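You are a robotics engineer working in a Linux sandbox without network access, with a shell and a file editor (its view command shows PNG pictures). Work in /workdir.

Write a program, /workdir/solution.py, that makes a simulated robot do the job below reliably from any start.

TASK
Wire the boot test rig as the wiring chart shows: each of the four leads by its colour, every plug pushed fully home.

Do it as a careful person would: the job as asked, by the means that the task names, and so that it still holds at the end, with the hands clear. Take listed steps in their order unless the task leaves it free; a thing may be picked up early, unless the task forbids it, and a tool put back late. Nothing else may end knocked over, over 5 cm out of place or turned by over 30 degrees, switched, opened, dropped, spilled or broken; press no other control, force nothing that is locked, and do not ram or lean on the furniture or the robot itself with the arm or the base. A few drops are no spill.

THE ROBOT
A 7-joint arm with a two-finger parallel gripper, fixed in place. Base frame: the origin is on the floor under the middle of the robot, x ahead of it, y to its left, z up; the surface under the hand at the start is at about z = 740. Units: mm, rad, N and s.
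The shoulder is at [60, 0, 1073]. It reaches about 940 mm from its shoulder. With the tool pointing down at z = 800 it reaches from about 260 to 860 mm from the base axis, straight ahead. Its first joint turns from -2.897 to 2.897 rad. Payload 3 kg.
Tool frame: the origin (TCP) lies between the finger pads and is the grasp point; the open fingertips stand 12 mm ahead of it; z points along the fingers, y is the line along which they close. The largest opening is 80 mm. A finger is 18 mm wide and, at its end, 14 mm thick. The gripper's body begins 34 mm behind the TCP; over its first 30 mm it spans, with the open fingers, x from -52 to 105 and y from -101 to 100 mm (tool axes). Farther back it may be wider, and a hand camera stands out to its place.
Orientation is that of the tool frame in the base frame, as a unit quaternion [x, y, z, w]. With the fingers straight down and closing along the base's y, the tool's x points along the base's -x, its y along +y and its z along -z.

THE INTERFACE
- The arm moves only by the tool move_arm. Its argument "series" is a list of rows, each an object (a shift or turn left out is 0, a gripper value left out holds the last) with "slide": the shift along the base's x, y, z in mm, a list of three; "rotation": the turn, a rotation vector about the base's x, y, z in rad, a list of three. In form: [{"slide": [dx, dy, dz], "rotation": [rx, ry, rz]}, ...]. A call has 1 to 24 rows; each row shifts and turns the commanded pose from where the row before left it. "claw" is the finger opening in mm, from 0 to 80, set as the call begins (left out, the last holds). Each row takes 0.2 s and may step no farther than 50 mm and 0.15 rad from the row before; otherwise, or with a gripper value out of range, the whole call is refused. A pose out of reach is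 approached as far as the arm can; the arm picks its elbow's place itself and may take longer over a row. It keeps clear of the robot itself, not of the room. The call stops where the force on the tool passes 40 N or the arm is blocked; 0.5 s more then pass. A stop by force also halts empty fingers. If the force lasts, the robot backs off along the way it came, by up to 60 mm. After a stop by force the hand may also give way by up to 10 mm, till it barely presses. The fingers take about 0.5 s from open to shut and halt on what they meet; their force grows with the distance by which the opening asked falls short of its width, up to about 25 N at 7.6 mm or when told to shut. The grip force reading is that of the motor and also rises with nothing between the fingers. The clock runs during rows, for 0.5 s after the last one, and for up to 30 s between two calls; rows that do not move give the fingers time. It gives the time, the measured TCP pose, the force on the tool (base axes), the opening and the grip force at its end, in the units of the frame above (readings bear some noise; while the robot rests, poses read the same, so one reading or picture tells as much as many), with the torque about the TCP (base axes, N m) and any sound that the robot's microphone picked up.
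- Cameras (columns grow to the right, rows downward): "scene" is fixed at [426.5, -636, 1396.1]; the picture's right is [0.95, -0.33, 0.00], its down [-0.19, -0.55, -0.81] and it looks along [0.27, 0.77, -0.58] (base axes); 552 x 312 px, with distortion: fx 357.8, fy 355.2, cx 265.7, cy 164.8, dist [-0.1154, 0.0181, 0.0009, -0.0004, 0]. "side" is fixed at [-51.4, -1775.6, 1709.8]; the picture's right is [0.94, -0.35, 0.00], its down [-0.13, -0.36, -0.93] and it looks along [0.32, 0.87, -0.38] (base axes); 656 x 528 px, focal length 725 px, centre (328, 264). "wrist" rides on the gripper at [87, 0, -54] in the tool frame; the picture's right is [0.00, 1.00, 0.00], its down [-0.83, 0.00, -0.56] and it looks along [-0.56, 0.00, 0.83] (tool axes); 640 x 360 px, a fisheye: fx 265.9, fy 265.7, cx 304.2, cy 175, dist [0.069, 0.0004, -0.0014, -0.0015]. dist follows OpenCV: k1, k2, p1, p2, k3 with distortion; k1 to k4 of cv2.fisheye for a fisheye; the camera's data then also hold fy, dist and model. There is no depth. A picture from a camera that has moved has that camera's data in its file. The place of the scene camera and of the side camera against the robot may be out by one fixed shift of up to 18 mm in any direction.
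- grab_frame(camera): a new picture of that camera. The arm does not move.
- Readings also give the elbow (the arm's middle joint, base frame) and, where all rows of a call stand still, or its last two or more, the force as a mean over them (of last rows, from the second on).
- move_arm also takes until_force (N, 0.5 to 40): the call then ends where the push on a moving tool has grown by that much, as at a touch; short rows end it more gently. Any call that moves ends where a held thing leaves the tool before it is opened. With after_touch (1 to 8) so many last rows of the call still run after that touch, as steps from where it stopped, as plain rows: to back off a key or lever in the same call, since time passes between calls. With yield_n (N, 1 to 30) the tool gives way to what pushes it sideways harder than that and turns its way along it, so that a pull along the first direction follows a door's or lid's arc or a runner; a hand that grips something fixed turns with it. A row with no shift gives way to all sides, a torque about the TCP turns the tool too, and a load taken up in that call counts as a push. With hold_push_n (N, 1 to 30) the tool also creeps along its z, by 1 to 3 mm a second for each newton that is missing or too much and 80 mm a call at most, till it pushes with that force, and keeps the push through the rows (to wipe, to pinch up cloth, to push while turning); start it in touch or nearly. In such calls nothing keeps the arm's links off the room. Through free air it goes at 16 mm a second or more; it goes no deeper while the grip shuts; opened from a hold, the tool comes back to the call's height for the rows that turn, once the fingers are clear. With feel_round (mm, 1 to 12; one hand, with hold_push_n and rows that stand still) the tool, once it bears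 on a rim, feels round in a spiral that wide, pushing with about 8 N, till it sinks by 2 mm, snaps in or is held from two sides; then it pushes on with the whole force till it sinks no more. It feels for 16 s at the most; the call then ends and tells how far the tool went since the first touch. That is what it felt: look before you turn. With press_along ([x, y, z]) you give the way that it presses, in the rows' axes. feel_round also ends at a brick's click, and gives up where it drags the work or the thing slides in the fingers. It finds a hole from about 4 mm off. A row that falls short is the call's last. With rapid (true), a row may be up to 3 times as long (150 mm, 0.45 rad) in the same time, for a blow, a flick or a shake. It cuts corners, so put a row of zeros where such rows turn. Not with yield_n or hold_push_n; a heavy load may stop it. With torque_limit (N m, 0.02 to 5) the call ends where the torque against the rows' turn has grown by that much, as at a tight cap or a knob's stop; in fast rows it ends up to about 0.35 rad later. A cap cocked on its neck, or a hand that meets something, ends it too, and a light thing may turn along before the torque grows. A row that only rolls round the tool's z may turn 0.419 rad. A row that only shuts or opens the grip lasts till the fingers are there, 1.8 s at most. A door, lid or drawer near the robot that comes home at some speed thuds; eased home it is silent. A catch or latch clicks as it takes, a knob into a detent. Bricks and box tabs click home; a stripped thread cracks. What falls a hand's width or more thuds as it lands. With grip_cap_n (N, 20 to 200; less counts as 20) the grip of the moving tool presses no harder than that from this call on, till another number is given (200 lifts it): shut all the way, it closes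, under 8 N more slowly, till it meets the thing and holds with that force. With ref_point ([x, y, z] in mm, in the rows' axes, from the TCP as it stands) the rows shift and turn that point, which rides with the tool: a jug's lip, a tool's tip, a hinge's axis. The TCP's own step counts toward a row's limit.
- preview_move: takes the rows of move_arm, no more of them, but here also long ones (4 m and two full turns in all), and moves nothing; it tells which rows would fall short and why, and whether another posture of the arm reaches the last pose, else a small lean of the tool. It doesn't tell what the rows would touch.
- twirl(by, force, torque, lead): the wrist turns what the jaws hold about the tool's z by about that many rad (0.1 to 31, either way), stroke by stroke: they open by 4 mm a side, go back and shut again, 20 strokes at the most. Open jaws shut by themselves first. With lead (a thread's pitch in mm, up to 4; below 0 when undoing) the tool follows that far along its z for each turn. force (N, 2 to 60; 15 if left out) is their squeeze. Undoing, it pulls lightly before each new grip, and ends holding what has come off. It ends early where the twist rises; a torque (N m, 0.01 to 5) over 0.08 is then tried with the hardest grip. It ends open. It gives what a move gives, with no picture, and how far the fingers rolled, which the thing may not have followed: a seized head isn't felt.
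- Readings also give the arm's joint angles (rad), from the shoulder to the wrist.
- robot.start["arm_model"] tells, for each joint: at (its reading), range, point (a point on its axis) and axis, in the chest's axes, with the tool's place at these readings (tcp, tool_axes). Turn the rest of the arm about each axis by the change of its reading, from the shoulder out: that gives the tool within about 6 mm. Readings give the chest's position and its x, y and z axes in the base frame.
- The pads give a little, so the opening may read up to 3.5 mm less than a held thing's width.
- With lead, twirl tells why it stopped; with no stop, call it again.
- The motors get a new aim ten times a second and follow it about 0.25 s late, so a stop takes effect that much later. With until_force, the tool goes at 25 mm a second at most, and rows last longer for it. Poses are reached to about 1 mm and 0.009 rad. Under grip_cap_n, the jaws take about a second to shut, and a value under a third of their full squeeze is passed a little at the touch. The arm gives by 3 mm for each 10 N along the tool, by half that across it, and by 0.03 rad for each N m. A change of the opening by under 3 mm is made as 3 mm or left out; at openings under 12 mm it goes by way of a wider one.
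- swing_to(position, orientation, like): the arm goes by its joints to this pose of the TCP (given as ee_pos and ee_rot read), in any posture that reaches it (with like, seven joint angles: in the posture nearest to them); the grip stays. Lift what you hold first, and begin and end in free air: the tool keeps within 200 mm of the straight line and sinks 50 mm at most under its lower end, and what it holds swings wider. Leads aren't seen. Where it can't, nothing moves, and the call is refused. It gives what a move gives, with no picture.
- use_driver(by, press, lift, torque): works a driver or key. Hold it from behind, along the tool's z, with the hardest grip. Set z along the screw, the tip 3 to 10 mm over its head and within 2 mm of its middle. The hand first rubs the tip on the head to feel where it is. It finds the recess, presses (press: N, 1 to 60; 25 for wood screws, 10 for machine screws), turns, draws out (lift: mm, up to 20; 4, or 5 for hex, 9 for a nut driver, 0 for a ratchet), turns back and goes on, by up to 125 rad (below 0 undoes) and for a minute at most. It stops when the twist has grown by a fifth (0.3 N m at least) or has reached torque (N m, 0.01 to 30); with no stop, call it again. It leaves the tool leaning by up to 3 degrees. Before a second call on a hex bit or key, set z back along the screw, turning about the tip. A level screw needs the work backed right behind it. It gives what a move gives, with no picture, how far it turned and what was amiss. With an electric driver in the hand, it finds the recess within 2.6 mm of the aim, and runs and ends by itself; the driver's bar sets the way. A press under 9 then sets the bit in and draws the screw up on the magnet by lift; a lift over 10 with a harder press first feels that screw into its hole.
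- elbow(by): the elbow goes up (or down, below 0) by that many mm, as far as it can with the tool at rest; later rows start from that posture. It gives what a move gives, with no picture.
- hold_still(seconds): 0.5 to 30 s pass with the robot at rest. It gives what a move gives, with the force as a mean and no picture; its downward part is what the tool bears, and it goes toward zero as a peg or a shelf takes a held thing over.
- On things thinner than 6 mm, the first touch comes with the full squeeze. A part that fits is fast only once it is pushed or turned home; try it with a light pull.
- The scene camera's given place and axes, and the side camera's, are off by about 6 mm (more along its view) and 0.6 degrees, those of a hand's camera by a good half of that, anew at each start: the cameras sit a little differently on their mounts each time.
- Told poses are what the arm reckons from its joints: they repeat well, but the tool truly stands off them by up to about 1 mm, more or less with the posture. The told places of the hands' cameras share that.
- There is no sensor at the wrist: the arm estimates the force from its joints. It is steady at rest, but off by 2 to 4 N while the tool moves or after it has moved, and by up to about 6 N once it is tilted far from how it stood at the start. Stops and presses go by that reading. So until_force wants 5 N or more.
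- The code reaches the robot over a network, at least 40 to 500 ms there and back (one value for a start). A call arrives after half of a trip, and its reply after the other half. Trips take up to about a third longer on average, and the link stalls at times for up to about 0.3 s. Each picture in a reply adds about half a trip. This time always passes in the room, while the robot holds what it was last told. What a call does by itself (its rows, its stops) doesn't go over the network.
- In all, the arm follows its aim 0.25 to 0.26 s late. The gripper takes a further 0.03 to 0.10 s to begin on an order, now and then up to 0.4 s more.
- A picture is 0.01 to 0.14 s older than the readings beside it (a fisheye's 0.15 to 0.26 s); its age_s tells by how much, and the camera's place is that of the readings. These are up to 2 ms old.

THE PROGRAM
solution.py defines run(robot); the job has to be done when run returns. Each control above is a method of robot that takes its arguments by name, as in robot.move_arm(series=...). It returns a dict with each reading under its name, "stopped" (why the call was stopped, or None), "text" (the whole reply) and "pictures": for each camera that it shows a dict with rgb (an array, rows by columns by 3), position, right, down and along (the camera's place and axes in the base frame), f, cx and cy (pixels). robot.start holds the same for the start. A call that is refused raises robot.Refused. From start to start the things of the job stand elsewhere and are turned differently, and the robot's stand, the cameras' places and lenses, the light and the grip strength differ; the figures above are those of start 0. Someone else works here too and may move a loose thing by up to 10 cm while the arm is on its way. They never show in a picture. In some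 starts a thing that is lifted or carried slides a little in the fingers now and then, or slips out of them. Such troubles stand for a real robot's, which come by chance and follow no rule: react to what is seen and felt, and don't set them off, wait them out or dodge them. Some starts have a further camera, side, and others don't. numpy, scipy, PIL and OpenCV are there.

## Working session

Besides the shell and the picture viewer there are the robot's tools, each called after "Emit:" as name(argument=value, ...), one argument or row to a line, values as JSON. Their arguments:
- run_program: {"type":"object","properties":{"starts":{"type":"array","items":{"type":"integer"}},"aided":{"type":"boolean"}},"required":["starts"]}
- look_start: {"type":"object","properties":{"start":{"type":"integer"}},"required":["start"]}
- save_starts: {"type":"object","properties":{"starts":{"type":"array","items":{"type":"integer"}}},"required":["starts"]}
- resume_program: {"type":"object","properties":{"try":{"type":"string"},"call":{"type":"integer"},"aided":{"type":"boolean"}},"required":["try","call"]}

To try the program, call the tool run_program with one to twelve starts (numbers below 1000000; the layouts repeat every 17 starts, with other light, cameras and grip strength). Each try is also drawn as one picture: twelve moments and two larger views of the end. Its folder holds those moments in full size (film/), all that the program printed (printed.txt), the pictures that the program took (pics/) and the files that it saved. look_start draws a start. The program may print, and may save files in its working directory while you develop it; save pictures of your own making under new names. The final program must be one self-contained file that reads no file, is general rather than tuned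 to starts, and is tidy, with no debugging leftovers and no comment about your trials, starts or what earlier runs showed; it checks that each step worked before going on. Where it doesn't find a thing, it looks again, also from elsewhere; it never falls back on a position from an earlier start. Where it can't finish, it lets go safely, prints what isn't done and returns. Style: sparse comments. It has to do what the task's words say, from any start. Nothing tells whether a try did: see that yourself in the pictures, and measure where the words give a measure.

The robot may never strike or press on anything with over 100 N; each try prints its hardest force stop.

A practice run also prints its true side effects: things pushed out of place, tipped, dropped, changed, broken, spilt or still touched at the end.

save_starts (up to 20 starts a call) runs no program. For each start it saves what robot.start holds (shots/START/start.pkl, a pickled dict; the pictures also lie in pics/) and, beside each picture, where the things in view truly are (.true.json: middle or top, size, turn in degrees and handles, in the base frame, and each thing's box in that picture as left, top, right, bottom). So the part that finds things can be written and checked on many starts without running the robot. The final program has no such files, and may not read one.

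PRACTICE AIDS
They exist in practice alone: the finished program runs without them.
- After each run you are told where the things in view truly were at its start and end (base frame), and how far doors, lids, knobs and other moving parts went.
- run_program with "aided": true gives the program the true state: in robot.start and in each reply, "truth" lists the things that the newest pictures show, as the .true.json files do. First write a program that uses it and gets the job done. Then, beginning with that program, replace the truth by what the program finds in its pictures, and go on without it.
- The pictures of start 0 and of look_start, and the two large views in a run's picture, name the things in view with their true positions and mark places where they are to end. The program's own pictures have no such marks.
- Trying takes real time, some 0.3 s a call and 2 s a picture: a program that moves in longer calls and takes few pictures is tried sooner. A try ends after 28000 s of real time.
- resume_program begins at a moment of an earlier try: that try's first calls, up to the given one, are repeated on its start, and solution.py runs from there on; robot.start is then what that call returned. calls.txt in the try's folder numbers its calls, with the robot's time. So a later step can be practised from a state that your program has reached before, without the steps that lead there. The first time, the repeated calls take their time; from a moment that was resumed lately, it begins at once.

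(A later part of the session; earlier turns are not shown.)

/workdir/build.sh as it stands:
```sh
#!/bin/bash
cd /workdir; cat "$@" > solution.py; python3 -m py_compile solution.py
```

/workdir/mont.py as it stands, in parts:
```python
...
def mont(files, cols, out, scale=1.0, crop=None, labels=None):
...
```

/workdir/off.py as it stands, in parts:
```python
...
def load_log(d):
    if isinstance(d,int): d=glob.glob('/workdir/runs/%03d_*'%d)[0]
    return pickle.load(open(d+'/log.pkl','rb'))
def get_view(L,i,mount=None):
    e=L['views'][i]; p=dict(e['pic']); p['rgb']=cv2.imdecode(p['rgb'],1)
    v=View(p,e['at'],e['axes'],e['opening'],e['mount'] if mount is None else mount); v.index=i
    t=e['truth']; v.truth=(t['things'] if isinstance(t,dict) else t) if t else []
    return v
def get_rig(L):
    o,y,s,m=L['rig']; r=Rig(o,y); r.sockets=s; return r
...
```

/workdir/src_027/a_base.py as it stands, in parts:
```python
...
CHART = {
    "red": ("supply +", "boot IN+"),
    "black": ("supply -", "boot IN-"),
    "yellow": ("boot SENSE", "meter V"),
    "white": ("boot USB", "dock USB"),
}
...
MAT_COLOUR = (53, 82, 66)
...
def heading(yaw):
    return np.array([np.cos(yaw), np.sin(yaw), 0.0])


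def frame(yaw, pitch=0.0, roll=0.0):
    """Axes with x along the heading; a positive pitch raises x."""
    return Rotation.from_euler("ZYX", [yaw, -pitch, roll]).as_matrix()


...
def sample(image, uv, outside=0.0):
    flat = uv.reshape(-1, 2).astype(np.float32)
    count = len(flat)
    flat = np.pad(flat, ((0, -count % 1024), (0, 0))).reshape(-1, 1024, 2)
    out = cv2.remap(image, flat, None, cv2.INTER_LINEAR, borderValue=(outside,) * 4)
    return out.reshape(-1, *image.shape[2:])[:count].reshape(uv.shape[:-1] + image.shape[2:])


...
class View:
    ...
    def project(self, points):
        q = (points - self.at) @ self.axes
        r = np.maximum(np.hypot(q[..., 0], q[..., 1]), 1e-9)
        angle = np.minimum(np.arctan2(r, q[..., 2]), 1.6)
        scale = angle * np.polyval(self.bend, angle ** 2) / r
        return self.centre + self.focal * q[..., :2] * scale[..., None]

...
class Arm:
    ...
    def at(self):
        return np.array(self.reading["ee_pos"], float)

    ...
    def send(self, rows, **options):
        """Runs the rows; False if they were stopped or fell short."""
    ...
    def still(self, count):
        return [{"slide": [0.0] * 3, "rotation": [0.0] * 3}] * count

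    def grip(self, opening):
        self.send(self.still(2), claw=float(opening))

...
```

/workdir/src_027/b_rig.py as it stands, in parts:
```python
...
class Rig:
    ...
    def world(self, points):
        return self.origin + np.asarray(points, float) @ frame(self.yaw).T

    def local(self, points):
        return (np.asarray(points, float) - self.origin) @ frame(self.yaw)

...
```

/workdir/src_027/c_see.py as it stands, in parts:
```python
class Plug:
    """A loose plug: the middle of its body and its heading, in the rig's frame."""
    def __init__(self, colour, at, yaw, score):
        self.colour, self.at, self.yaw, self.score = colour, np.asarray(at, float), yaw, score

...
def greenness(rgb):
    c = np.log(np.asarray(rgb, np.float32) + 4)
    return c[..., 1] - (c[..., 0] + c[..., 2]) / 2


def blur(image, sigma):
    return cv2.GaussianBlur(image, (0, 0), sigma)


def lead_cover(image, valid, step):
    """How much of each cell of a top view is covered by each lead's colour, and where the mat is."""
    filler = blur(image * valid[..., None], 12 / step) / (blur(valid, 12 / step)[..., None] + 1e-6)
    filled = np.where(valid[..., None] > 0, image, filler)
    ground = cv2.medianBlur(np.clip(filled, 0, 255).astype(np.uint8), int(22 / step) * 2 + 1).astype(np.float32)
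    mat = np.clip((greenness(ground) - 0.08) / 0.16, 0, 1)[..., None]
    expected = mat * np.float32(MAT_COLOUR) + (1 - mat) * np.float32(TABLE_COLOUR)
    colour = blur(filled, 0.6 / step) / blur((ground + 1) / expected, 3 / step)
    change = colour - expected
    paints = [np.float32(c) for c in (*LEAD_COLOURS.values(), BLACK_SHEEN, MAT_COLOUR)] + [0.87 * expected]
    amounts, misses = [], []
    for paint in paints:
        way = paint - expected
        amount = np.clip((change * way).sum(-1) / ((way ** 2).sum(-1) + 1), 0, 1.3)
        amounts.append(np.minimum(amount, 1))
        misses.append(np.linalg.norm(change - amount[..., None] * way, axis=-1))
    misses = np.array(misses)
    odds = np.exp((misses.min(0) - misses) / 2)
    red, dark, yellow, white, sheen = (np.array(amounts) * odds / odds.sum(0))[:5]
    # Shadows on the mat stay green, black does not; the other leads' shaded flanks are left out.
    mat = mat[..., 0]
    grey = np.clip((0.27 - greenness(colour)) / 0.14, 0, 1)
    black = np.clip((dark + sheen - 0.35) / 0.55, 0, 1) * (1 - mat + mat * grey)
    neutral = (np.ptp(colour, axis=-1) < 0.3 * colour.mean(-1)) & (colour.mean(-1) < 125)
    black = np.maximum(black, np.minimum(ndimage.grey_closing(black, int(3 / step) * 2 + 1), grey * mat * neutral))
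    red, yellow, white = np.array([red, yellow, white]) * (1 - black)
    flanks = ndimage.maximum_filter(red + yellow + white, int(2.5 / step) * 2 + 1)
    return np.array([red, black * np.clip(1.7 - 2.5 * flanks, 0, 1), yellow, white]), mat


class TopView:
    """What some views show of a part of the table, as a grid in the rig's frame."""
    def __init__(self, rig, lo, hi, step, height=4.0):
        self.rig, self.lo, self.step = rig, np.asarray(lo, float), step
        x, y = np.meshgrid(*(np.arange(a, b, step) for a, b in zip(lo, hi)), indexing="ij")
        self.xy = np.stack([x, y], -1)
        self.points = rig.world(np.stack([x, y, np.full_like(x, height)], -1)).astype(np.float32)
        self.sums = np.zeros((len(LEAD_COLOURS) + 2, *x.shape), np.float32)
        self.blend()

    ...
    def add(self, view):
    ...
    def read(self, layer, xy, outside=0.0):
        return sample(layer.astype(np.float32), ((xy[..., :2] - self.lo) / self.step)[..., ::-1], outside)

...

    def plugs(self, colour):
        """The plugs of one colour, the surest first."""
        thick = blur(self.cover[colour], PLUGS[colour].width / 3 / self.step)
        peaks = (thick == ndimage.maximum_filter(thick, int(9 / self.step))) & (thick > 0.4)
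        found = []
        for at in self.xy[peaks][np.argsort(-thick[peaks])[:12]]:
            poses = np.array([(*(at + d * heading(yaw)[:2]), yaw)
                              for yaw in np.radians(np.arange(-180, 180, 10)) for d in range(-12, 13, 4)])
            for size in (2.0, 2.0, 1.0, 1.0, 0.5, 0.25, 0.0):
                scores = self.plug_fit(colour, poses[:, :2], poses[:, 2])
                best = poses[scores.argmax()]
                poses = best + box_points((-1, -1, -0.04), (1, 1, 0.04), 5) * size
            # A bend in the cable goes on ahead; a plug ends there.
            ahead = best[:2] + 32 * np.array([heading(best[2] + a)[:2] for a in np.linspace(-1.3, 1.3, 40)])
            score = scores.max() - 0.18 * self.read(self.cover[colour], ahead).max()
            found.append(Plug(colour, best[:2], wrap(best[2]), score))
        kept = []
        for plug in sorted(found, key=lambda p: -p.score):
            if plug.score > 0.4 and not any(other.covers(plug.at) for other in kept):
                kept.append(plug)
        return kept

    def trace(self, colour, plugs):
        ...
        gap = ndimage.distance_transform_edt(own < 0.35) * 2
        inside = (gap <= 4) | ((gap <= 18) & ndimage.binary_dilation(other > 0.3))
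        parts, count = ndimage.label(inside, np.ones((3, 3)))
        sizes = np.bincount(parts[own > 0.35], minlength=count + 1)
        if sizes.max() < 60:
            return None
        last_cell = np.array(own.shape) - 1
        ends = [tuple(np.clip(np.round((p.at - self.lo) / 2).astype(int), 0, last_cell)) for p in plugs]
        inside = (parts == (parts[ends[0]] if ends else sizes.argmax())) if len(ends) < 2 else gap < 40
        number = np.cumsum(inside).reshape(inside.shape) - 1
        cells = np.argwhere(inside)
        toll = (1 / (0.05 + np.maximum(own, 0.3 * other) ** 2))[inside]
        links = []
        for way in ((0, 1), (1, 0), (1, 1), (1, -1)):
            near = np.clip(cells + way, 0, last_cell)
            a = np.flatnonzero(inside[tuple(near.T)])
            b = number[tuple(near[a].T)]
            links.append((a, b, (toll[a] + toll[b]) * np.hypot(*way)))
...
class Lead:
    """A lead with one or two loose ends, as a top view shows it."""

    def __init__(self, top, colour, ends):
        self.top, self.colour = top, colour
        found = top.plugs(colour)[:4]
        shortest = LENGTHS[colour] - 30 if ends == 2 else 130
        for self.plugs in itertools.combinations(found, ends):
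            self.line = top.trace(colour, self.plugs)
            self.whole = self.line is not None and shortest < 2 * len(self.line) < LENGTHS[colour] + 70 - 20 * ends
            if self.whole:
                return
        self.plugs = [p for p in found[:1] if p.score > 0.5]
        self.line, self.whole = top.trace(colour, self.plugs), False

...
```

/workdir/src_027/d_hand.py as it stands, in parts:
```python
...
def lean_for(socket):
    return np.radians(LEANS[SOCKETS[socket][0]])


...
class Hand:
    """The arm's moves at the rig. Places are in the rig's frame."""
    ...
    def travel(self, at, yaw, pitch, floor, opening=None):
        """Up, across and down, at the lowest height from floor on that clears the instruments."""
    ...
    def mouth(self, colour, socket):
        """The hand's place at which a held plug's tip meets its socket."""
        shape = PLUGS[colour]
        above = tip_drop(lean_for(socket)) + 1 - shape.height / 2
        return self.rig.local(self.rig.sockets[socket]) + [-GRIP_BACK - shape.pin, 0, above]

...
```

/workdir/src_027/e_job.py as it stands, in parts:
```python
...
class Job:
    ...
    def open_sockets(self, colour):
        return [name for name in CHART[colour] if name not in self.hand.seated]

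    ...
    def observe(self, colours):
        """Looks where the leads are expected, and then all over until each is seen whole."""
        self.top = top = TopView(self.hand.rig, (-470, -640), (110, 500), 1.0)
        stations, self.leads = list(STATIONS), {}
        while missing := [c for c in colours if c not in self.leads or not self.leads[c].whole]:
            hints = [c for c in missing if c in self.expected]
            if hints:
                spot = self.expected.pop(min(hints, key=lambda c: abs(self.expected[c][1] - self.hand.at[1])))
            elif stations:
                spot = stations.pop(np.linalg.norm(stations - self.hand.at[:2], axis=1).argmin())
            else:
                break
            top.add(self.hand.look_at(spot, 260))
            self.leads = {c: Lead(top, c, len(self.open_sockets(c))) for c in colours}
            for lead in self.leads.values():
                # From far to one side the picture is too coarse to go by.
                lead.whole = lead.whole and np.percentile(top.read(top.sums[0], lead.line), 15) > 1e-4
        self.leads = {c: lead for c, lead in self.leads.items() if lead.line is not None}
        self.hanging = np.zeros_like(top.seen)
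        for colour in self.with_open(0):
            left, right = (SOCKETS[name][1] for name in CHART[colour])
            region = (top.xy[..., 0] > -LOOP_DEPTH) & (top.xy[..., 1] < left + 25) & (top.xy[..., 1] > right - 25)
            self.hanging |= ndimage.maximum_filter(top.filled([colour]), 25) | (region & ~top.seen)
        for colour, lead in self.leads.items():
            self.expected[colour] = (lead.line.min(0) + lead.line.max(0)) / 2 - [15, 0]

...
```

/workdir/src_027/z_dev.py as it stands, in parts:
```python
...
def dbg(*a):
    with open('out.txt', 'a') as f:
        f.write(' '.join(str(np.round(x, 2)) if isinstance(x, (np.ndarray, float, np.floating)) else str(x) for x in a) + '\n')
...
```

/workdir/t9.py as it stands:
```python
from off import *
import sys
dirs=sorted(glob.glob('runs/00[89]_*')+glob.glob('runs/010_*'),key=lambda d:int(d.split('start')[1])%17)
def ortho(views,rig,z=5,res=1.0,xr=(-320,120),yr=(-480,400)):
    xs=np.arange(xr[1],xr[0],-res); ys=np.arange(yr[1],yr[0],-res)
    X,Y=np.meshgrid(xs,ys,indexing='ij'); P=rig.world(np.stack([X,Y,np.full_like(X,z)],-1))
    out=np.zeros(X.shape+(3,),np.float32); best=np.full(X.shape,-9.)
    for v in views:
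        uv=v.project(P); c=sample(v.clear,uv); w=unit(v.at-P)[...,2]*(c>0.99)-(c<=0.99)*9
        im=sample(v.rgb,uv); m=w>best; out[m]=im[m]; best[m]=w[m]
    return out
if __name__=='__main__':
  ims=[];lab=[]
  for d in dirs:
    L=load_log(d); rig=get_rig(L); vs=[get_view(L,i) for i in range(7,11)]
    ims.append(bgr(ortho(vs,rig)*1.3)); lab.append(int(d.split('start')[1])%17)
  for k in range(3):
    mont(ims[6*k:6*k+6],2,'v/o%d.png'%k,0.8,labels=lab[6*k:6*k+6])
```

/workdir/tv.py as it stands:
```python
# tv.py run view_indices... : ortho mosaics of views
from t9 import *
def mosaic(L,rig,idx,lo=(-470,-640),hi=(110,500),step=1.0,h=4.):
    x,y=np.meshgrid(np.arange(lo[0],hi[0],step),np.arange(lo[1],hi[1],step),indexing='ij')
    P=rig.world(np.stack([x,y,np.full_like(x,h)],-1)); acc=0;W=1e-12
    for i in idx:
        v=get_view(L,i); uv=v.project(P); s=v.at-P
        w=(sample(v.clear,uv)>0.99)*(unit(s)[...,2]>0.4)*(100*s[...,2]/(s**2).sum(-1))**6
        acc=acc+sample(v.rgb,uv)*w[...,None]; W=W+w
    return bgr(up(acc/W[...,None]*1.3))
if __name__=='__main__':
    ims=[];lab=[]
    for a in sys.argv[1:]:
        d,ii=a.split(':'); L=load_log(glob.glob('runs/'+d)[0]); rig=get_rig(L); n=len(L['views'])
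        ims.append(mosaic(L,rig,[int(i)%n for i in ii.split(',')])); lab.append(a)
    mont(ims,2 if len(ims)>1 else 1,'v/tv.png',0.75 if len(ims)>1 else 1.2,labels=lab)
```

```bash
cd /workdir && cat > t21.py <<'E'
# t21.py run colour idx,idx;idx.. : mosaic + cover of a colour
from tv import *
d=glob.glob('runs/'+sys.argv[1])[0]; L=load_log(d); rig=get_rig(L); c=sys.argv[2]
lo,hi=(-330,-120),(10,330)
if len(sys.argv)>4: lo,hi=eval(sys.argv[4])
ims=[];lab=[]
for g in sys.argv[3].split(';'):
    idx=[int(i) for i in g.split(',')]
    top=TopView(rig,lo,hi,1.0)
    for i in idx: top.add(get_view(L,i))
    l=Lead(top,c,1)
    print(g,[(p.at.round(),round(float(p.score),2)) for p in top.plugs(c)],None if l.line is None else 2*len(l.line),l.whole)
    ims.append(mosaic(L,rig,idx,lo,hi)); lab.append(g[:8])
    ims.append(bgr(up(np.stack([top.cover[c],top.cover[c]*0.8+0.15*top.mat,top.cover[c]],-1)*255))); lab.append('')
mont(ims,2,'v/tv.png',1.2,labels=lab)
E
python3 t21.py 027_start451234 black '42;50;75'
```

```text
42 [(array([-233.,  223.]), 0.6)] 36 False
50 [(array([-148.,  194.]), 0.54)] 32 False
75 [(array([-163.,  165.]), 0.56)] 40 False
```

View /workdir/v/tv.png

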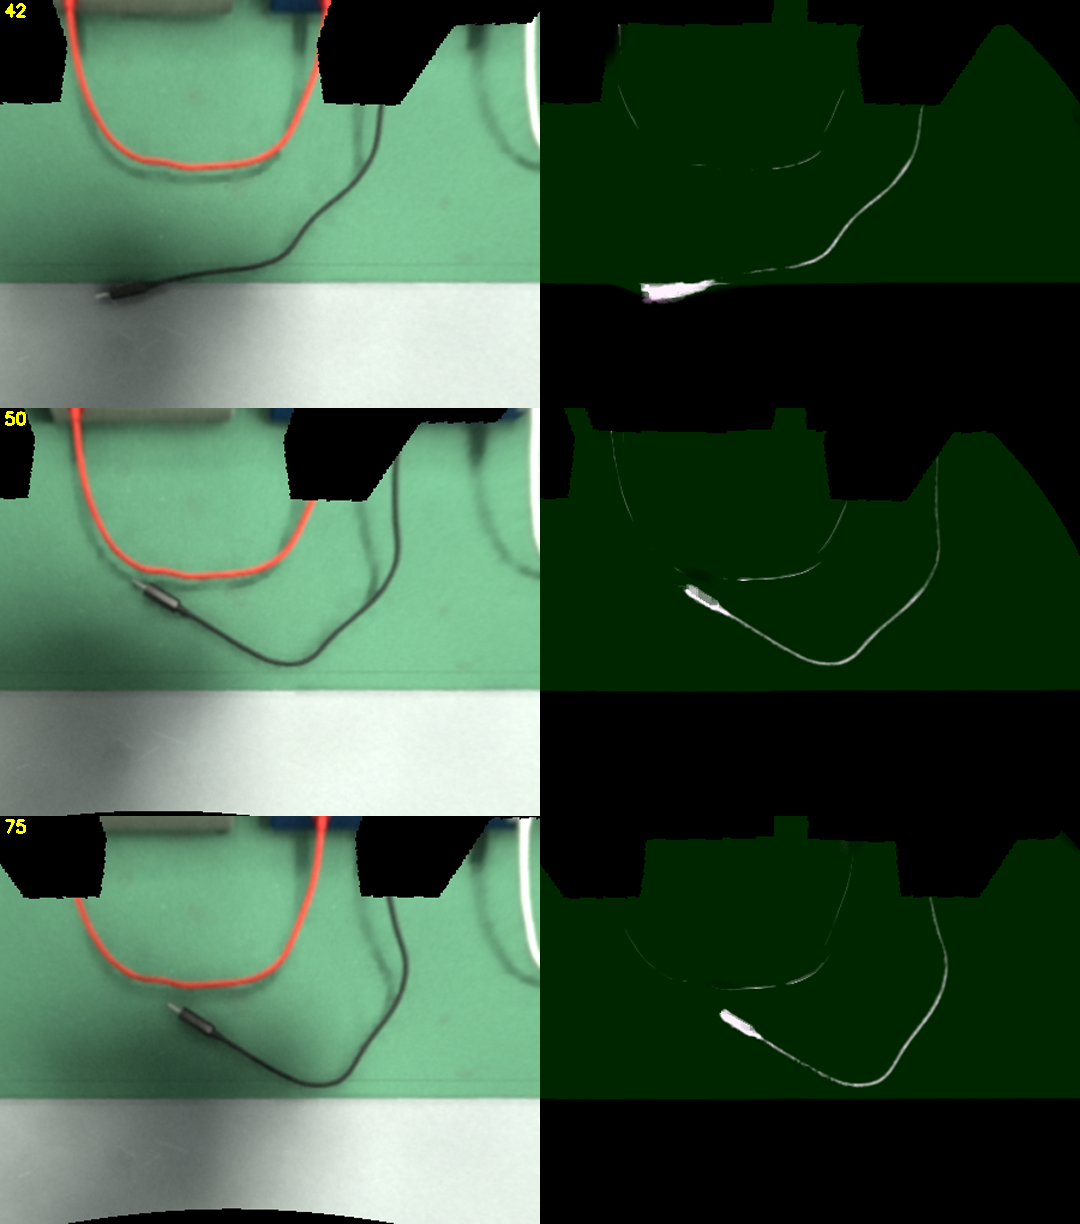

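```bash
cd /workdir && nproc && cat > t22.py <<'E'
# benchmark of black-lead perception on logged states
from tv import *
import re, ast, multiprocessing as mp
cv2.setNumThreads(1)
def states(d):
    looks=[];out=[]
    for l in open(d+'/out.txt'):
        if l.startswith('      look'): looks.append(int(l.split()[1]))
        elif l.startswith(('   TAKE','   TOW','   GAP','RIG','   TROUBLE')): looks=[]
        elif l.startswith('STATE'):
            m=re.match(r'STATE t (\S+) (\d+) (.*)',l); s=ast.literal_eval(m[3])
            if int(m[2])==0 and not out: looks=[i for i in looks if i>8]
            if 'b' in s and looks: out.append((looks,2-int(m[2])%2,s['b']))
            looks=[]
    return out
def job(d):
    L=load_log(d); rig=get_rig(L); res=[]
    for looks,ends,old in states(d):
        top=TopView(rig,(-470,-200),(110,500),1.0); n=None
        for k,i in enumerate(looks):
            top.add(get_view(L,i))
        l=Lead(top,'black',ends); ps=top.plugs('black')
        c=top.cover['black']
        if l.line is not None:
            strength=np.percentile(top.read(blur(c,1),l.line),5)
            m=np.zeros(c.shape,np.uint8); cv2.polylines(m,[np.round(l.line-top.lo)[:,::-1].astype(np.int32)],False,1,36)
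            false=int(((c>0.6)&(m==0)&(top.xy[...,0]<-60)).sum())
        else: strength=false=0
        res.append((d[5:],looks,ends,bool(l.whole),0 if l.line is None else 2*len(l.line),[round(float(p.score),2) for p in ps],round(float(strength),2),false,[p.at.round(1).tolist() for p in l.plugs]))
    return res
if __name__=='__main__':
    ds=sorted(sum((glob.glob('runs/%s_*'%r) for r in ('014','015','024','027')),[]))
    with mp.Pool(4) as p: R=sum(p.map(job,ds),[])
    pickle.dump(R,open('v/bench_%s.pkl'%sys.argv[1],'wb'))
    print(len(R),'whole',sum(r[3] for r in R),'extra plugs',sum(len(r[5])>r[2] for r in R),'score p5 %.2f'%np.percentile([s for r in R for s in r[5][:r[2]]],5),'strength p5/p20',np.percentile([r[6] for r in R],[5,20]).round(2),'false px mean/p95',np.mean([r[7] for r in R]).round(),np.percentile([r[7] for r in R],95))
    for r in R:
        if not r[3]: print(r[0],r[1][0],len(r[1]),*r[2:8])
E
time python3 t22.py base
```

```text
2
342 whole 335 extra plugs 5 score p5 0.60 strength p5/p20 [0.15 0.35] false px mean/p95 48.0 161.69999999999993
015_start13 43 8 1 False 36 [0.64] 0.42 110
027_start340017 9 7 2 False 36 [0.65, 0.54] 0.46 67
027_start451234 42 8 1 False 38 [0.66] 0.69 138
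027_start451234 50 8 1 False 122 [0.42] 0.35 98
027_start451234 59 8 1 False 100 [0.49] 0.37 84
027_start451234 67 8 1 False 36 [0.64] 0.4 190
027_start451234 75 8 1 False 40 [0.55] 0.37 164
real	4m1.810s
user	7m29.070s
sys	0m18.721s
```

```bash
cd /workdir && cat > t23.py <<'E'
# normalised colours across the cable and across shadows
from tv import *
L=load_log('runs/027_start451234'); rig=get_rig(L)
def prof(i,a,b):
    v=get_view(L,i); P=rig.world(np.column_stack([np.linspace(a,b,15),np.full(15,4.)]))
    c=sample(v.rgb,v.project(P)); n=c/((c[0]+c[-1])/2)*MAT_COLOUR
    k=n[:,1].argmin(); print(i,a,'min',n[k].round(),'green',greenness(n[k]).round(2),'G',n[:,1].round().astype(int))
prof(42,(-222,160),(-208,160)); prof(42,(-145,180),(-131,180)+np.array([0,0])); prof(50,(-90,-8),(-90,6)); prof(50,(-110,12),(-110,32)); prof(50,(-160,175),(-136,175)); prof(75,(-215,100),(-195,100))
E
python3 t23.py
```

```text
42 (-222, 160) min [24. 33. 27.] green 0.22 G [71 61 44 33 36 48 63 76 81 81 81 83 87 91 93]
42 (-145, 180) min [66. 66. 52.] green 0.11 G [ 98  93  90  89  87  87  88  89  92  96 100 100  95  80  66]
50 (-90, -8) min [27. 39. 31.] green 0.27 G [83 82 79 74 67 56 46 39 39 48 60 71 77 81 81]
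50 (-110, 12) min [44. 68. 55.] green 0.3 G [81 81 79 76 74 71 69 68 69 72 77 81 82 82 83]
50 (-160, 175) min [37. 48. 42.] green 0.18 G [ 48  65  92 114 119 118 116 116 116 110  97  88  92 105 116]
75 (-215, 100) min [23. 31. 26.] green 0.23 G [80 79 75 71 70 70 63 45 31 40 58 75 80 82 84]
```

```bash
cd /workdir && cat > t24.py <<'E'
# close-up estimates of black plugs against truth, recomputed
from tv import *
import re
E=[]
for d in sorted(glob.glob('runs/014_*')+glob.glob('runs/015_*')+glob.glob('runs/013_*')):
    L=load_log(d); rig=get_rig(L)
    for l in open(d+'/out.txt'):
        if l.startswith('      look'): last=int(l.split()[1])
        m=re.match(r'   TAKE (black) \[(.*)\] (\S+) (\S+) to (.*)',l)
        if not m: continue
        at=np.array(m[2].split(),float); v=get_view(L,last)
        p=min(TopView(rig,at-75,at+75,0.5).add(v).plugs('black'),key=lambda p:np.linalg.norm(p.at-at))
        ts=[t for t in v.truth if t['name']=='black plug']
        if not ts: continue
        t=min(ts,key=lambda t:np.linalg.norm(rig.local(t['centre'])[:2]-at)); c=rig.local(t['centre'])
        e=(p.at-c[:2])@frame(p.yaw)[:2,:2]; E.append((*e,(np.degrees(p.yaw)-t['yaw']-90+180)%360-180,p.score))
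        if abs(e[0])>3.5: print(d,last,np.round(E[-1],2))
E=np.array(E); print(len(E),'mean',E.mean(0).round(2),'std',E.std(0).round(2),'max',np.abs(E).max(0).round(1),'min score',E[:,3].min())
E
python3 t24.py
python3 - <<'E'
p='/workdir/src/c_see.py'; s=open(p).read()
old='''    # Shadows on the mat stay green, black does not; the other leads' shaded flanks are left out.
    mat = mat[..., 0]
    grey = np.clip((0.27 - greenness(colour)) / 0.14, 0, 1)
'''
new='''    # Shadows on the mat stay green, black is greyer or much darker; the other leads' shaded flanks are left out.
    mat = mat[..., 0]
    grey = np.clip((0.27 - greenness(colour)) / 0.14 + np.maximum(50 - colour[..., 1], 0) / 16, 0, 1)
'''
assert old in s; open(p,'w').write(s.replace(old,new))
E
python3 t24.py; python3 t21.py 027_start451234 black '42;50;75'; python3 t22.py dark
```

```text
runs/014_start2 34 [-4.02  0.02  0.42  0.9 ]
runs/014_start3 42 [-3.69 -0.15  1.15  0.85]
runs/014_start6 45 [-3.53 -1.09  0.86  0.76]
runs/015_start12 39 [-9.94  0.68 -2.02  0.54]
runs/015_start8 25 [-3.64  0.75 -1.44  0.92]
47 mean [-1.9   0.05 -0.11  0.88] std [1.44 0.69 0.71 0.06] max [9.9 1.6 2.  0.9] min score 0.5378521680831909
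runs/014_start2 34 [-4.19 -0.42  0.16  0.87]
runs/014_start3 42 [-3.62 -0.38  1.72  0.82]
runs/014_start6 45 [-3.53 -1.09  0.86  0.76]
runs/015_start12 44 [-3.65  1.74 -0.29  0.88]
47 mean [-1.48  0.06 -0.2   0.9 ] std [0.97 0.88 0.67 0.06] max [4.2 1.8 1.7 0.9] min score 0.623741090297699
42 [(array([-233.,  223.]), 0.61)] 284 True
50 [(array([-149.,  194.]), 0.7)] 308 True
75 [(array([-163.,  165.]), 0.76)] 294 True
342 whole 342 extra plugs 5 score p5 0.72 strength p5/p20 [0.51 0.68] false px mean/p95 53.0 160.74999999999994
```

```bash
cd /workdir && python3 - <<'E'
import glob,re,ast,collections,numpy as np
S=collections.defaultdict(list)
for f in sorted(sum((glob.glob('runs/%s_*/out.txt'%r) for r in ('015','024','027')),[])):
    last=0
    for l in open(f):
        if l.startswith('      look'): last=int(l.split()[1])
        if l.startswith('STATE'):
            m=re.match(r'STATE t (\S+) (\d+) (.*)',l); s=ast.literal_eval(m[3])
            for c,(ps,n,w) in s.items():
                S[c]+= [p[3] for p in ps]
                if c!='b' and (not w or min(p[3] for p in ps)<0.46): print(f[5:-8],last,m[2],c,ps,n,w)
for c,v in S.items(): print(c,len(v),np.percentile(v,[0,1,5,50]))
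E
```

```text
015_start13 34 2 r [(-167, 163, 27, 0.62), (-191, -54, -22, 0.44)] 366 True
015_start9 15 0 y [(-23, -340, 36, 0.51), (66, -463, 33, 0.44)] 392 True
015_start9 18 0 w [(-103, -19, 4, 0.73), (-94, -222, -3, 0.44)] 440 True
024_start1020 15 0 y [(-13, -403, -28, 0.62)] 330 False
024_start1020 26 0 y [(-14, -404, -30, 0.65)] 328 False
024_start10209 14 0 y [(-23, -341, 35, 0.55), (67, -464, 32, 0.41)] 390 True
024_start10209 21 0 w [(-102, -19, 3, 0.79), (-95, -220, 0, 0.45)] 440 True
024_start10209 43 4 y [(-269, -387, 6, 0.66), (-199, -486, 23, 0.45)] 384 True
024_start10209 47 6 y [(-270, -387, 6, 0.67), (-199, -487, 23, 0.45)] 384 True
027_start16335 42 4 y [(-253, -366, 7, 0.69), (-191, -471, 17, 0.44)] 384 True
027_start340017 15 0 r [(-53, 62, -13, 0.63), (-85, -66, -17, 0.44)] 368 True
027_start340017 15 0 y [(-13, -402, -28, 0.67)] 326 False
027_start340017 26 0 y [(-14, -403, -29, 0.66)] 326 False
027_start340017 47 2 y [(-297, -297, -2, 0.67)] 398 False
027_start340017 56 2 y [(-304, -297, 7, 0.55)] 400 False
027_start451234 15 0 r [(-62, 0, 1, 0.55), (-86, 133, 12, 0.42)] 368 True
027_start451234 15 0 y [(-58, -317, 2, 0.51)] 406 False
027_start451234 18 0 y [(-58, -316, 3, 0.62), (-54, -469, 0, 0.43)] 388 True
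027_start451234 22 0 y [(-58, -317, 3, 0.61), (-53, -468, 1, 0.43)] 388 True
027_start451234 28 2 y [(-58, -316, 3, 0.61), (-53, -468, 0, 0.42)] 388 True
027_start673651 14 0 y [(-23, -341, 35, 0.52), (67, -464, 33, 0.45)] 388 True
027_start673651 20 0 w [(-101, -20, 3, 0.77), (-95, -217, 7, 0.44)] 438 True
r 395 [0.42   0.4988 0.55   0.7   ]
b 508 [0.44   0.5214 0.62   0.74  ]
y 573 [0.41   0.4472 0.51   0.67  ]
w 438 [0.44   0.4937 0.58   0.73  ]
```

```bash
cd /workdir && grep -v '^      [ms]\|touch\|HOME\|GAP' runs/027_start340017/out.txt | sed 's/      look/L/' | tr '\n' ' ' | sed 's/STATE/\nSTATE/g' | sed -e "s/{.*'y': \(([^]]*\], [0-9]*, [A-Za-z]*)\).*}/\1/" | cut -c1-260 | head -14; python3 t21.py 027_start340017 yellow '41,42,43,44,45,46,47;49,50,51,52,53,54,55,56' '(-470,-600),(-100,-100)'
```

```text
L 0 L 1 L 2 L 3 L 4 L 5 L 6 L 7 L 8 RIG None L 9 L 10 L 11 L 12 L 13 L 14 L 15 
STATE t 50.2 0 ([(-13, -402, -28, 0.67)], 326, False)    TOW [-207.13   33.92] 76.78 3.8 32 [-358.57   -3.94] 0.0 5    PULL red 151.44 L 16 L 17 L 18 L 19 L 20 L 21 L 22 L 23 L 24 L 25 L 26 
STATE t 108.6 0 ([(-14, -403, -29, 0.66)], 326, False)    TOW [-129.89 -315.08] 65.01 3.8 32 [-331.42 -214.31] 0.0 5    PULL yellow 201.53 L 27 L 28 L 29 
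STATE t 136.2 0 ([(-133, -242, -43, 0.55), (-225, -312, -35, 0.54)], 388, True)    TOW [-177.79  138.87] 102.37 3.8 32 [-259.12  138.87] 0.0 5    PULL black 81.34 L 30 L 31 L 32 
STATE t 165.2 0 ([(-132, -244, -42, 0.58), (-224, -314, -36, 0.52)], 390, True) L 33    TAKE black [-112.19  115.06] 8.57 0.87 to boot IN-    INSERT black boot IN- True [12.26 -0.14  0.08] L 34 
STATE t 192.3 1 {'b': ([(-129, 211, 57, 0.7)], 328, True)} L 35    TAKE black [-129.62  209.79] 55.99 0.9 to supply -    INSERT black supply - True [12.15 -0.39 -1.06] L 36 L 37 
STATE t 223.8 2 ([(-133, -244, -42, 0.58), (-225, -313, -36, 0.53)], 390, True)    TOW [-265.21 -204.79] -43.35 3.8 32 [-393.53 -236.87] 0.0 5    PULL white 128.32 L 38 L 39 L 40 L 41 L 42 L 43 L 44 L 45 L 46 L 47 
STATE t 277.2 2 ([(-297, -297, -2, 0.67)], 398, False)    TOW [-370.99 -200.68] 9.96 3.8 18 [-402.99 -220.68] 0.0 5    PULL yellow 40 L 48 L 49 L 50 L 51 L 52 L 53 L 54 L 55 L 56 
STATE t 338.1 2 ([(-304, -297, 7, 0.55)], 400, False)    TOW [-416.41 -325.11] -8.4 3.8 32 [-440.  -336.9] 0.0 5    PULL yellow 40 L 57 L 58 
STATE t 362.1 2 ([(-326, -312, 9, 0.65), (-276, -245, -20, 0.47)], 388, True) L 59    TOW [-275.51 -245.01] -19.71 10.5 24.5 [-240. -165.] 47.86 50    SHIFT yellow [-240. -165.] 28.15 L 60 L 61 
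STATE t 392.9 2 ([(-307, -327, -13, 0.64), (-242, -168, 4, 0.54)], 388, True) L 62    TAKE yellow [-243.5  -167.38] 4.01 0.81 to boot SENSE    INSERT yellow boot SENSE True [11.62 -0.24 -0.62] L 63 L 64 
STATE t 420.8 3 ([(-264, -263, -106, 0.48)], 400, True) L 65    TAKE yellow [-264.5 -259.5] -108.85 0.87 to meter V    INSERT yellow meter V False [ 8.05  0.15 -1.19]    FEEL yellow meter V rock_into True [10.95  0.05 -0.79] L 66 L 67 
STATE t 458.4 4 {'r': ([(-209, 57, 3, 0.69), (-228, -48, 17, 0.67)], 368, True), 'w': ([(-310, -55, 26, 0.69), (-229, -200, 29, 0.64)], 438, True)}    TOW [-362.01  -79.2 ] 19.79 3.8 32 [-297.52  -93.31] -21.68 50    SHIFT white [-240.  -90.] 4.31 L 68 L 69 
STATE t 480.7 4 {'r': ([(-210, 57, 3, 0.68), (-228, -48, 17, 0.65)], 366, True), 'w': ([(-229, -200, 33, 0.67), (-242, -93, 0, 0.64)], 436, True)} L 70    TAKE red [-210.62   56.12] 1.15 0.9 to supply +    INSERT red supply + True [11.69 -0.62  0.23] L 71 
41,42,43,44,45,46,47 [(array([-297., -295.]), 0.54), (array([-257., -253.]), 0.44)] 400 True
49,50,51,52,53,54,55,56 [(array([-304., -296.]), 0.54)] 396 True
```

View /workdir/v/tv.png

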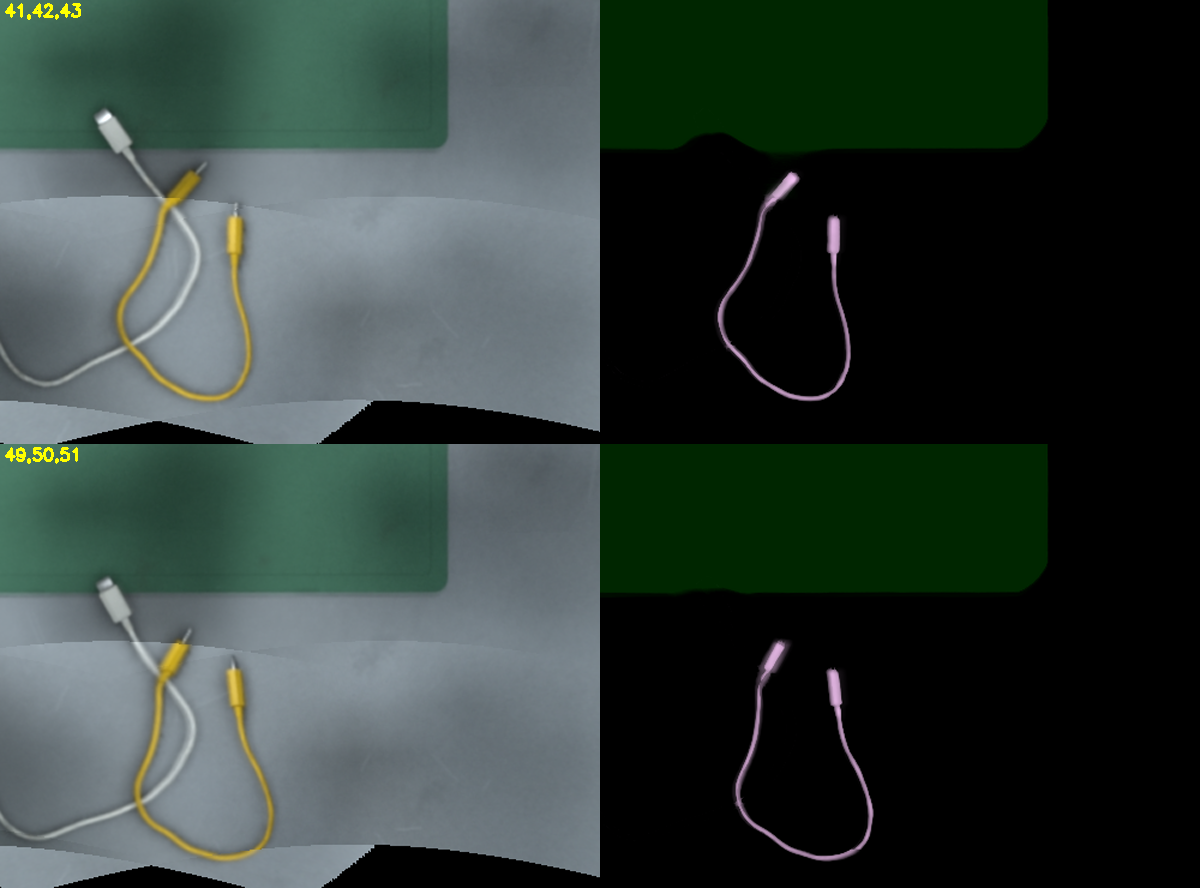

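```bash
cd /workdir && python3 - <<'E'
def sub(path, old, new):
    s=open(path).read(); assert s.count(old)==1,(old,s.count(old)); open(path,'w').write(s.replace(old,new))
C='src/c_see.py'; J='src/e_job.py'
sub(C,'    def plugs(self, colour):','    def plugs(self, colour, least=0.4):')
sub(C,'if plug.score > 0.4 and','if plug.score > least and')
sub(C,'''    def __init__(self, top, colour, ends):
        self.top, self.colour = top, colour
        found = top.plugs(colour)[:4]
''','''    def __init__(self, top, colour, ends, least=0.4):
        self.top, self.colour = top, colour
        found = top.plugs(colour, least)[:4]
''')
sub(J,'''            self.leads = {c: Lead(top, c, len(self.open_sockets(c))) for c in colours}
''','''            # With nowhere left to look from, a poorer likeness to a plug has to do.
            self.leads = {c: Lead(top, c, len(self.open_sockets(c)), 0.4 if stations else 0.27) for c in colours}
''')
E
cat > t25.py <<'E'
from tv import *
for d,idx,c in (('027_start340017',range(38,48),'yellow'),('027_start340017',range(48,57),'yellow'),('027_start451234',range(9,16),'yellow'),('027_start340017',range(9,16),'yellow'),('024_start1020',range(9,16),'yellow')):
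    L=load_log('runs/'+d); rig=get_rig(L); top=TopView(rig,(-470,-640),(110,500),1.0)
    for i in idx: top.add(get_view(L,i))
    for c in CHART:
        l=Lead(top,c,2,0.27)
        print(d,c,[(p.at.round().tolist(),round(np.degrees(p.yaw)),round(float(p.score),2)) for p in top.plugs(c,0.2)],l.whole,None if l.line is None else 2*len(l.line))
E
python3 t25.py
```

```text
027_start340017 red [([-211.0, 57.0], 2, 0.72), ([-230.0, -48.0], 18, 0.66), ([-360.0, -36.0], -93, 0.21)] True 364
027_start340017 black [] False 334
027_start340017 yellow [([-297.0, -297.0], -2, 0.67), ([-257.0, -254.0], -40, 0.56)] False 398
027_start340017 white [([-210.0, -195.0], 34, 0.7), ([-312.0, -54.0], 35, 0.66)] True 440
027_start340017 red [([-212.0, 56.0], 2, 0.72), ([-231.0, -49.0], 18, 0.68)] True 362
027_start340017 black [] False 338
027_start340017 yellow [([-304.0, -297.0], 7, 0.55), ([-279.0, -245.0], -26, 0.4)] False 400
027_start340017 white [([-310.0, -55.0], 28, 0.7), ([-234.0, -197.0], 29, 0.66)] True 438
027_start451234 red [([-62.0, -0.0], 1, 0.55), ([-86.0, 133.0], 12, 0.42)] True 368
027_start451234 black [([-51.0, 372.0], 10, 0.81), ([-32.0, 264.0], 9, 0.76), ([-117.0, 363.0], 16, 0.24)] True 348
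027_start451234 yellow [([-58.0, -317.0], 2, 0.51), ([-54.0, -468.0], 1, 0.39)] True 390
027_start451234 white [([-102.0, 91.0], -14, 0.6), ([-156.0, -102.0], -16, 0.58)] True 440
027_start340017 red [([-53.0, 62.0], -13, 0.63), ([-85.0, -66.0], -17, 0.44)] True 368
027_start340017 black [([-61.0, 228.0], 15, 0.84), ([-33.0, 122.0], 14, 0.79)] True 350
027_start340017 yellow [([-13.0, -402.0], -28, 0.67)] False 326
027_start340017 white [([-72.0, -198.0], 24, 0.72), ([-159.0, -20.0], 25, 0.7)] True 438
024_start1020 red [([-52.0, 62.0], -12, 0.63), ([-85.0, -65.0], -17, 0.53), ([-181.0, 74.0], 53, 0.21), ([-126.0, 83.0], 159, 0.2)] True 366
024_start1020 black [([-61.0, 228.0], 14, 0.84), ([-34.0, 122.0], 14, 0.81)] True 352
024_start1020 yellow [([-13.0, -403.0], -28, 0.62)] False 330
024_start1020 white [([-159.0, -19.0], 26, 0.72), ([-72.0, -199.0], 24, 0.68)] True 442
```

```bash
cd /workdir && python3 - <<'E'
def sub(path, old, new):
    s=open(path).read(); assert s.count(old)==1,(old,s.count(old)); open(path,'w').write(s.replace(old,new))
C='src/c_see.py'
sub(C,'''        inside = (parts == (parts[ends[0]] if ends else sizes.argmax())) if len(ends) < 2 else gap < 40
''','''        inside = parts == (parts[ends[0]] if ends else sizes.argmax())
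        if not all(inside[end] for end in ends):
            inside = gap < 40
''')
E
python3 t25.py | grep yellow; python3 t22.py part
```

```text
027_start340017 yellow [([-297.0, -297.0], -2, 0.67), ([-257.0, -254.0], -40, 0.56)] True 380
027_start340017 yellow [([-304.0, -297.0], 7, 0.55), ([-279.0, -245.0], -26, 0.4)] True 386
027_start451234 yellow [([-58.0, -317.0], 2, 0.51), ([-54.0, -468.0], 1, 0.39)] True 390
027_start340017 yellow [([-13.0, -402.0], -28, 0.67)] False 326
024_start1020 yellow [([-13.0, -403.0], -28, 0.62)] False 330
342 whole 342 extra plugs 5 score p5 0.72 strength p5/p20 [0.51 0.68] false px mean/p95 53.0 160.74999999999994
```

```bash
cd /workdir && grep -A14 'TROUBLE' runs/027_start896079/out.txt | grep -v '^      [ms]' | cut -c1-150; python3 - <<'E'
# plugs of leads that jumped between two states without being handled
import glob,re,ast,numpy as np
for f in sorted(sum((glob.glob('runs/%s_*/out.txt'%r) for r in ('014','015','024','027')),[])):
    last={}; 
    for l in open(f):
        m=re.match(r'   (TAKE|PULL|SHIFT|FEED) (\w)',l)
        if m: last.pop(m[2],None); act=l.strip()[:30]
        if l.startswith('STATE'):
            m=re.match(r'STATE t (\S+) (\d+) (.*)',l); s=ast.literal_eval(m[3])
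            for c,(ps,n,w) in s.items():
                if w and c in last and len(ps)==len(last[c]):
                    d=[min(np.hypot(p[0]-q[0],p[1]-q[1]) for q in last[c]) for p in ps]
                    if min(d)>18: print(f[5:-8],m[1],c,np.round(d),act)
                if w: last[c]=ps
E
```

```text
   TROUBLE the lead was missed
      look 43
STATE t 391.0 7 {'y': ([(-71, -293, -45, 0.72)], 394, True)}
   TOW [-147.95 -212.66] -60.88 3.8 18 [-227.39 -144.71] 0.0 20
   touch 1.09 0.0 False
014_start5 284.1 y [101.  47.] PULL white 143.64 [-143.64    
015_start10 229.4 r [ 42. 128.] PULL black 156.67
015_start12 74.6 r [198. 195.] PULL black 188.74
015_start13 127.6 w [ 77. 133.] PULL red 160.28
024_start11230 214.2 r [141.  43.] PULL black 159.32
027_start13272 79.8 r [191. 187.] PULL black 187.34
027_start14293 93.9 w [136.  80.] PULL red 161.0
027_start784866 237.7 r [122.  47.] PULL black 158.09
```

```bash
cd /workdir && cat > src/y_fault.py <<'E'


# ---- fault injection (test only) ----
_insert, _take, _travel = Hand.insert, Hand.take, Hand.travel
_F = {}
def _fault(self):
    if 'rng' not in _F:
        _F['rng'] = np.random.default_rng(int(abs(self.rig.origin.sum()) * 1e4) % 100000)
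        _F['n'] = 0
        k = _F['rng'].permutation(9)
        _F['drop'], _F['slide'] = set(k[:3].tolist()), {int(k[3])}
    return _F['rng']
def _ftake(self, plug, lean, floor):
    rng = _fault(self)
    if _F['n'] in _F['slide']:
        d, h = rng.choice([-7, 7]), rng.uniform(0, 3)
        dbg('   FAULT slide', d, h)
        plug, floor = Plug(plug.colour, plug.at + d * heading(plug.yaw)[:2], plug.yaw, 0), floor + h
    _take(self, plug, lean, floor)
def _finsert(self, colour, socket):
    rng = _fault(self)
    _F['n'] += 1
    if _F['n'] - 1 in _F['drop']:
        arm, t = self.arm, rng.choice([0.0, 0.5, 0.8, 1.0, 1.0])
        goal = self.mouth(colour, socket) - [12, 0, 0]
        yaw0 = np.arctan2(-arm.aim[1, 0], -arm.aim[0, 0]) - self.rig.yaw
        at = self.at + t * (goal - self.at)
        at[2] = 72 if t < 1 else goal[2]
        self.travel(at, yaw0 * (1 - t), lean_for(socket), 72)
        dbg('   FAULT drop', colour, socket, t)
        arm.grip(30); arm.send(arm.still(3)); arm.grip(0)
    _insert(self, colour, socket)
Hand.take, Hand.insert = _ftake, _finsert
E
./build.sh src/[a-m]_*.py src/y_fault.py src/z_dev.py
```

```text
(no output)
```

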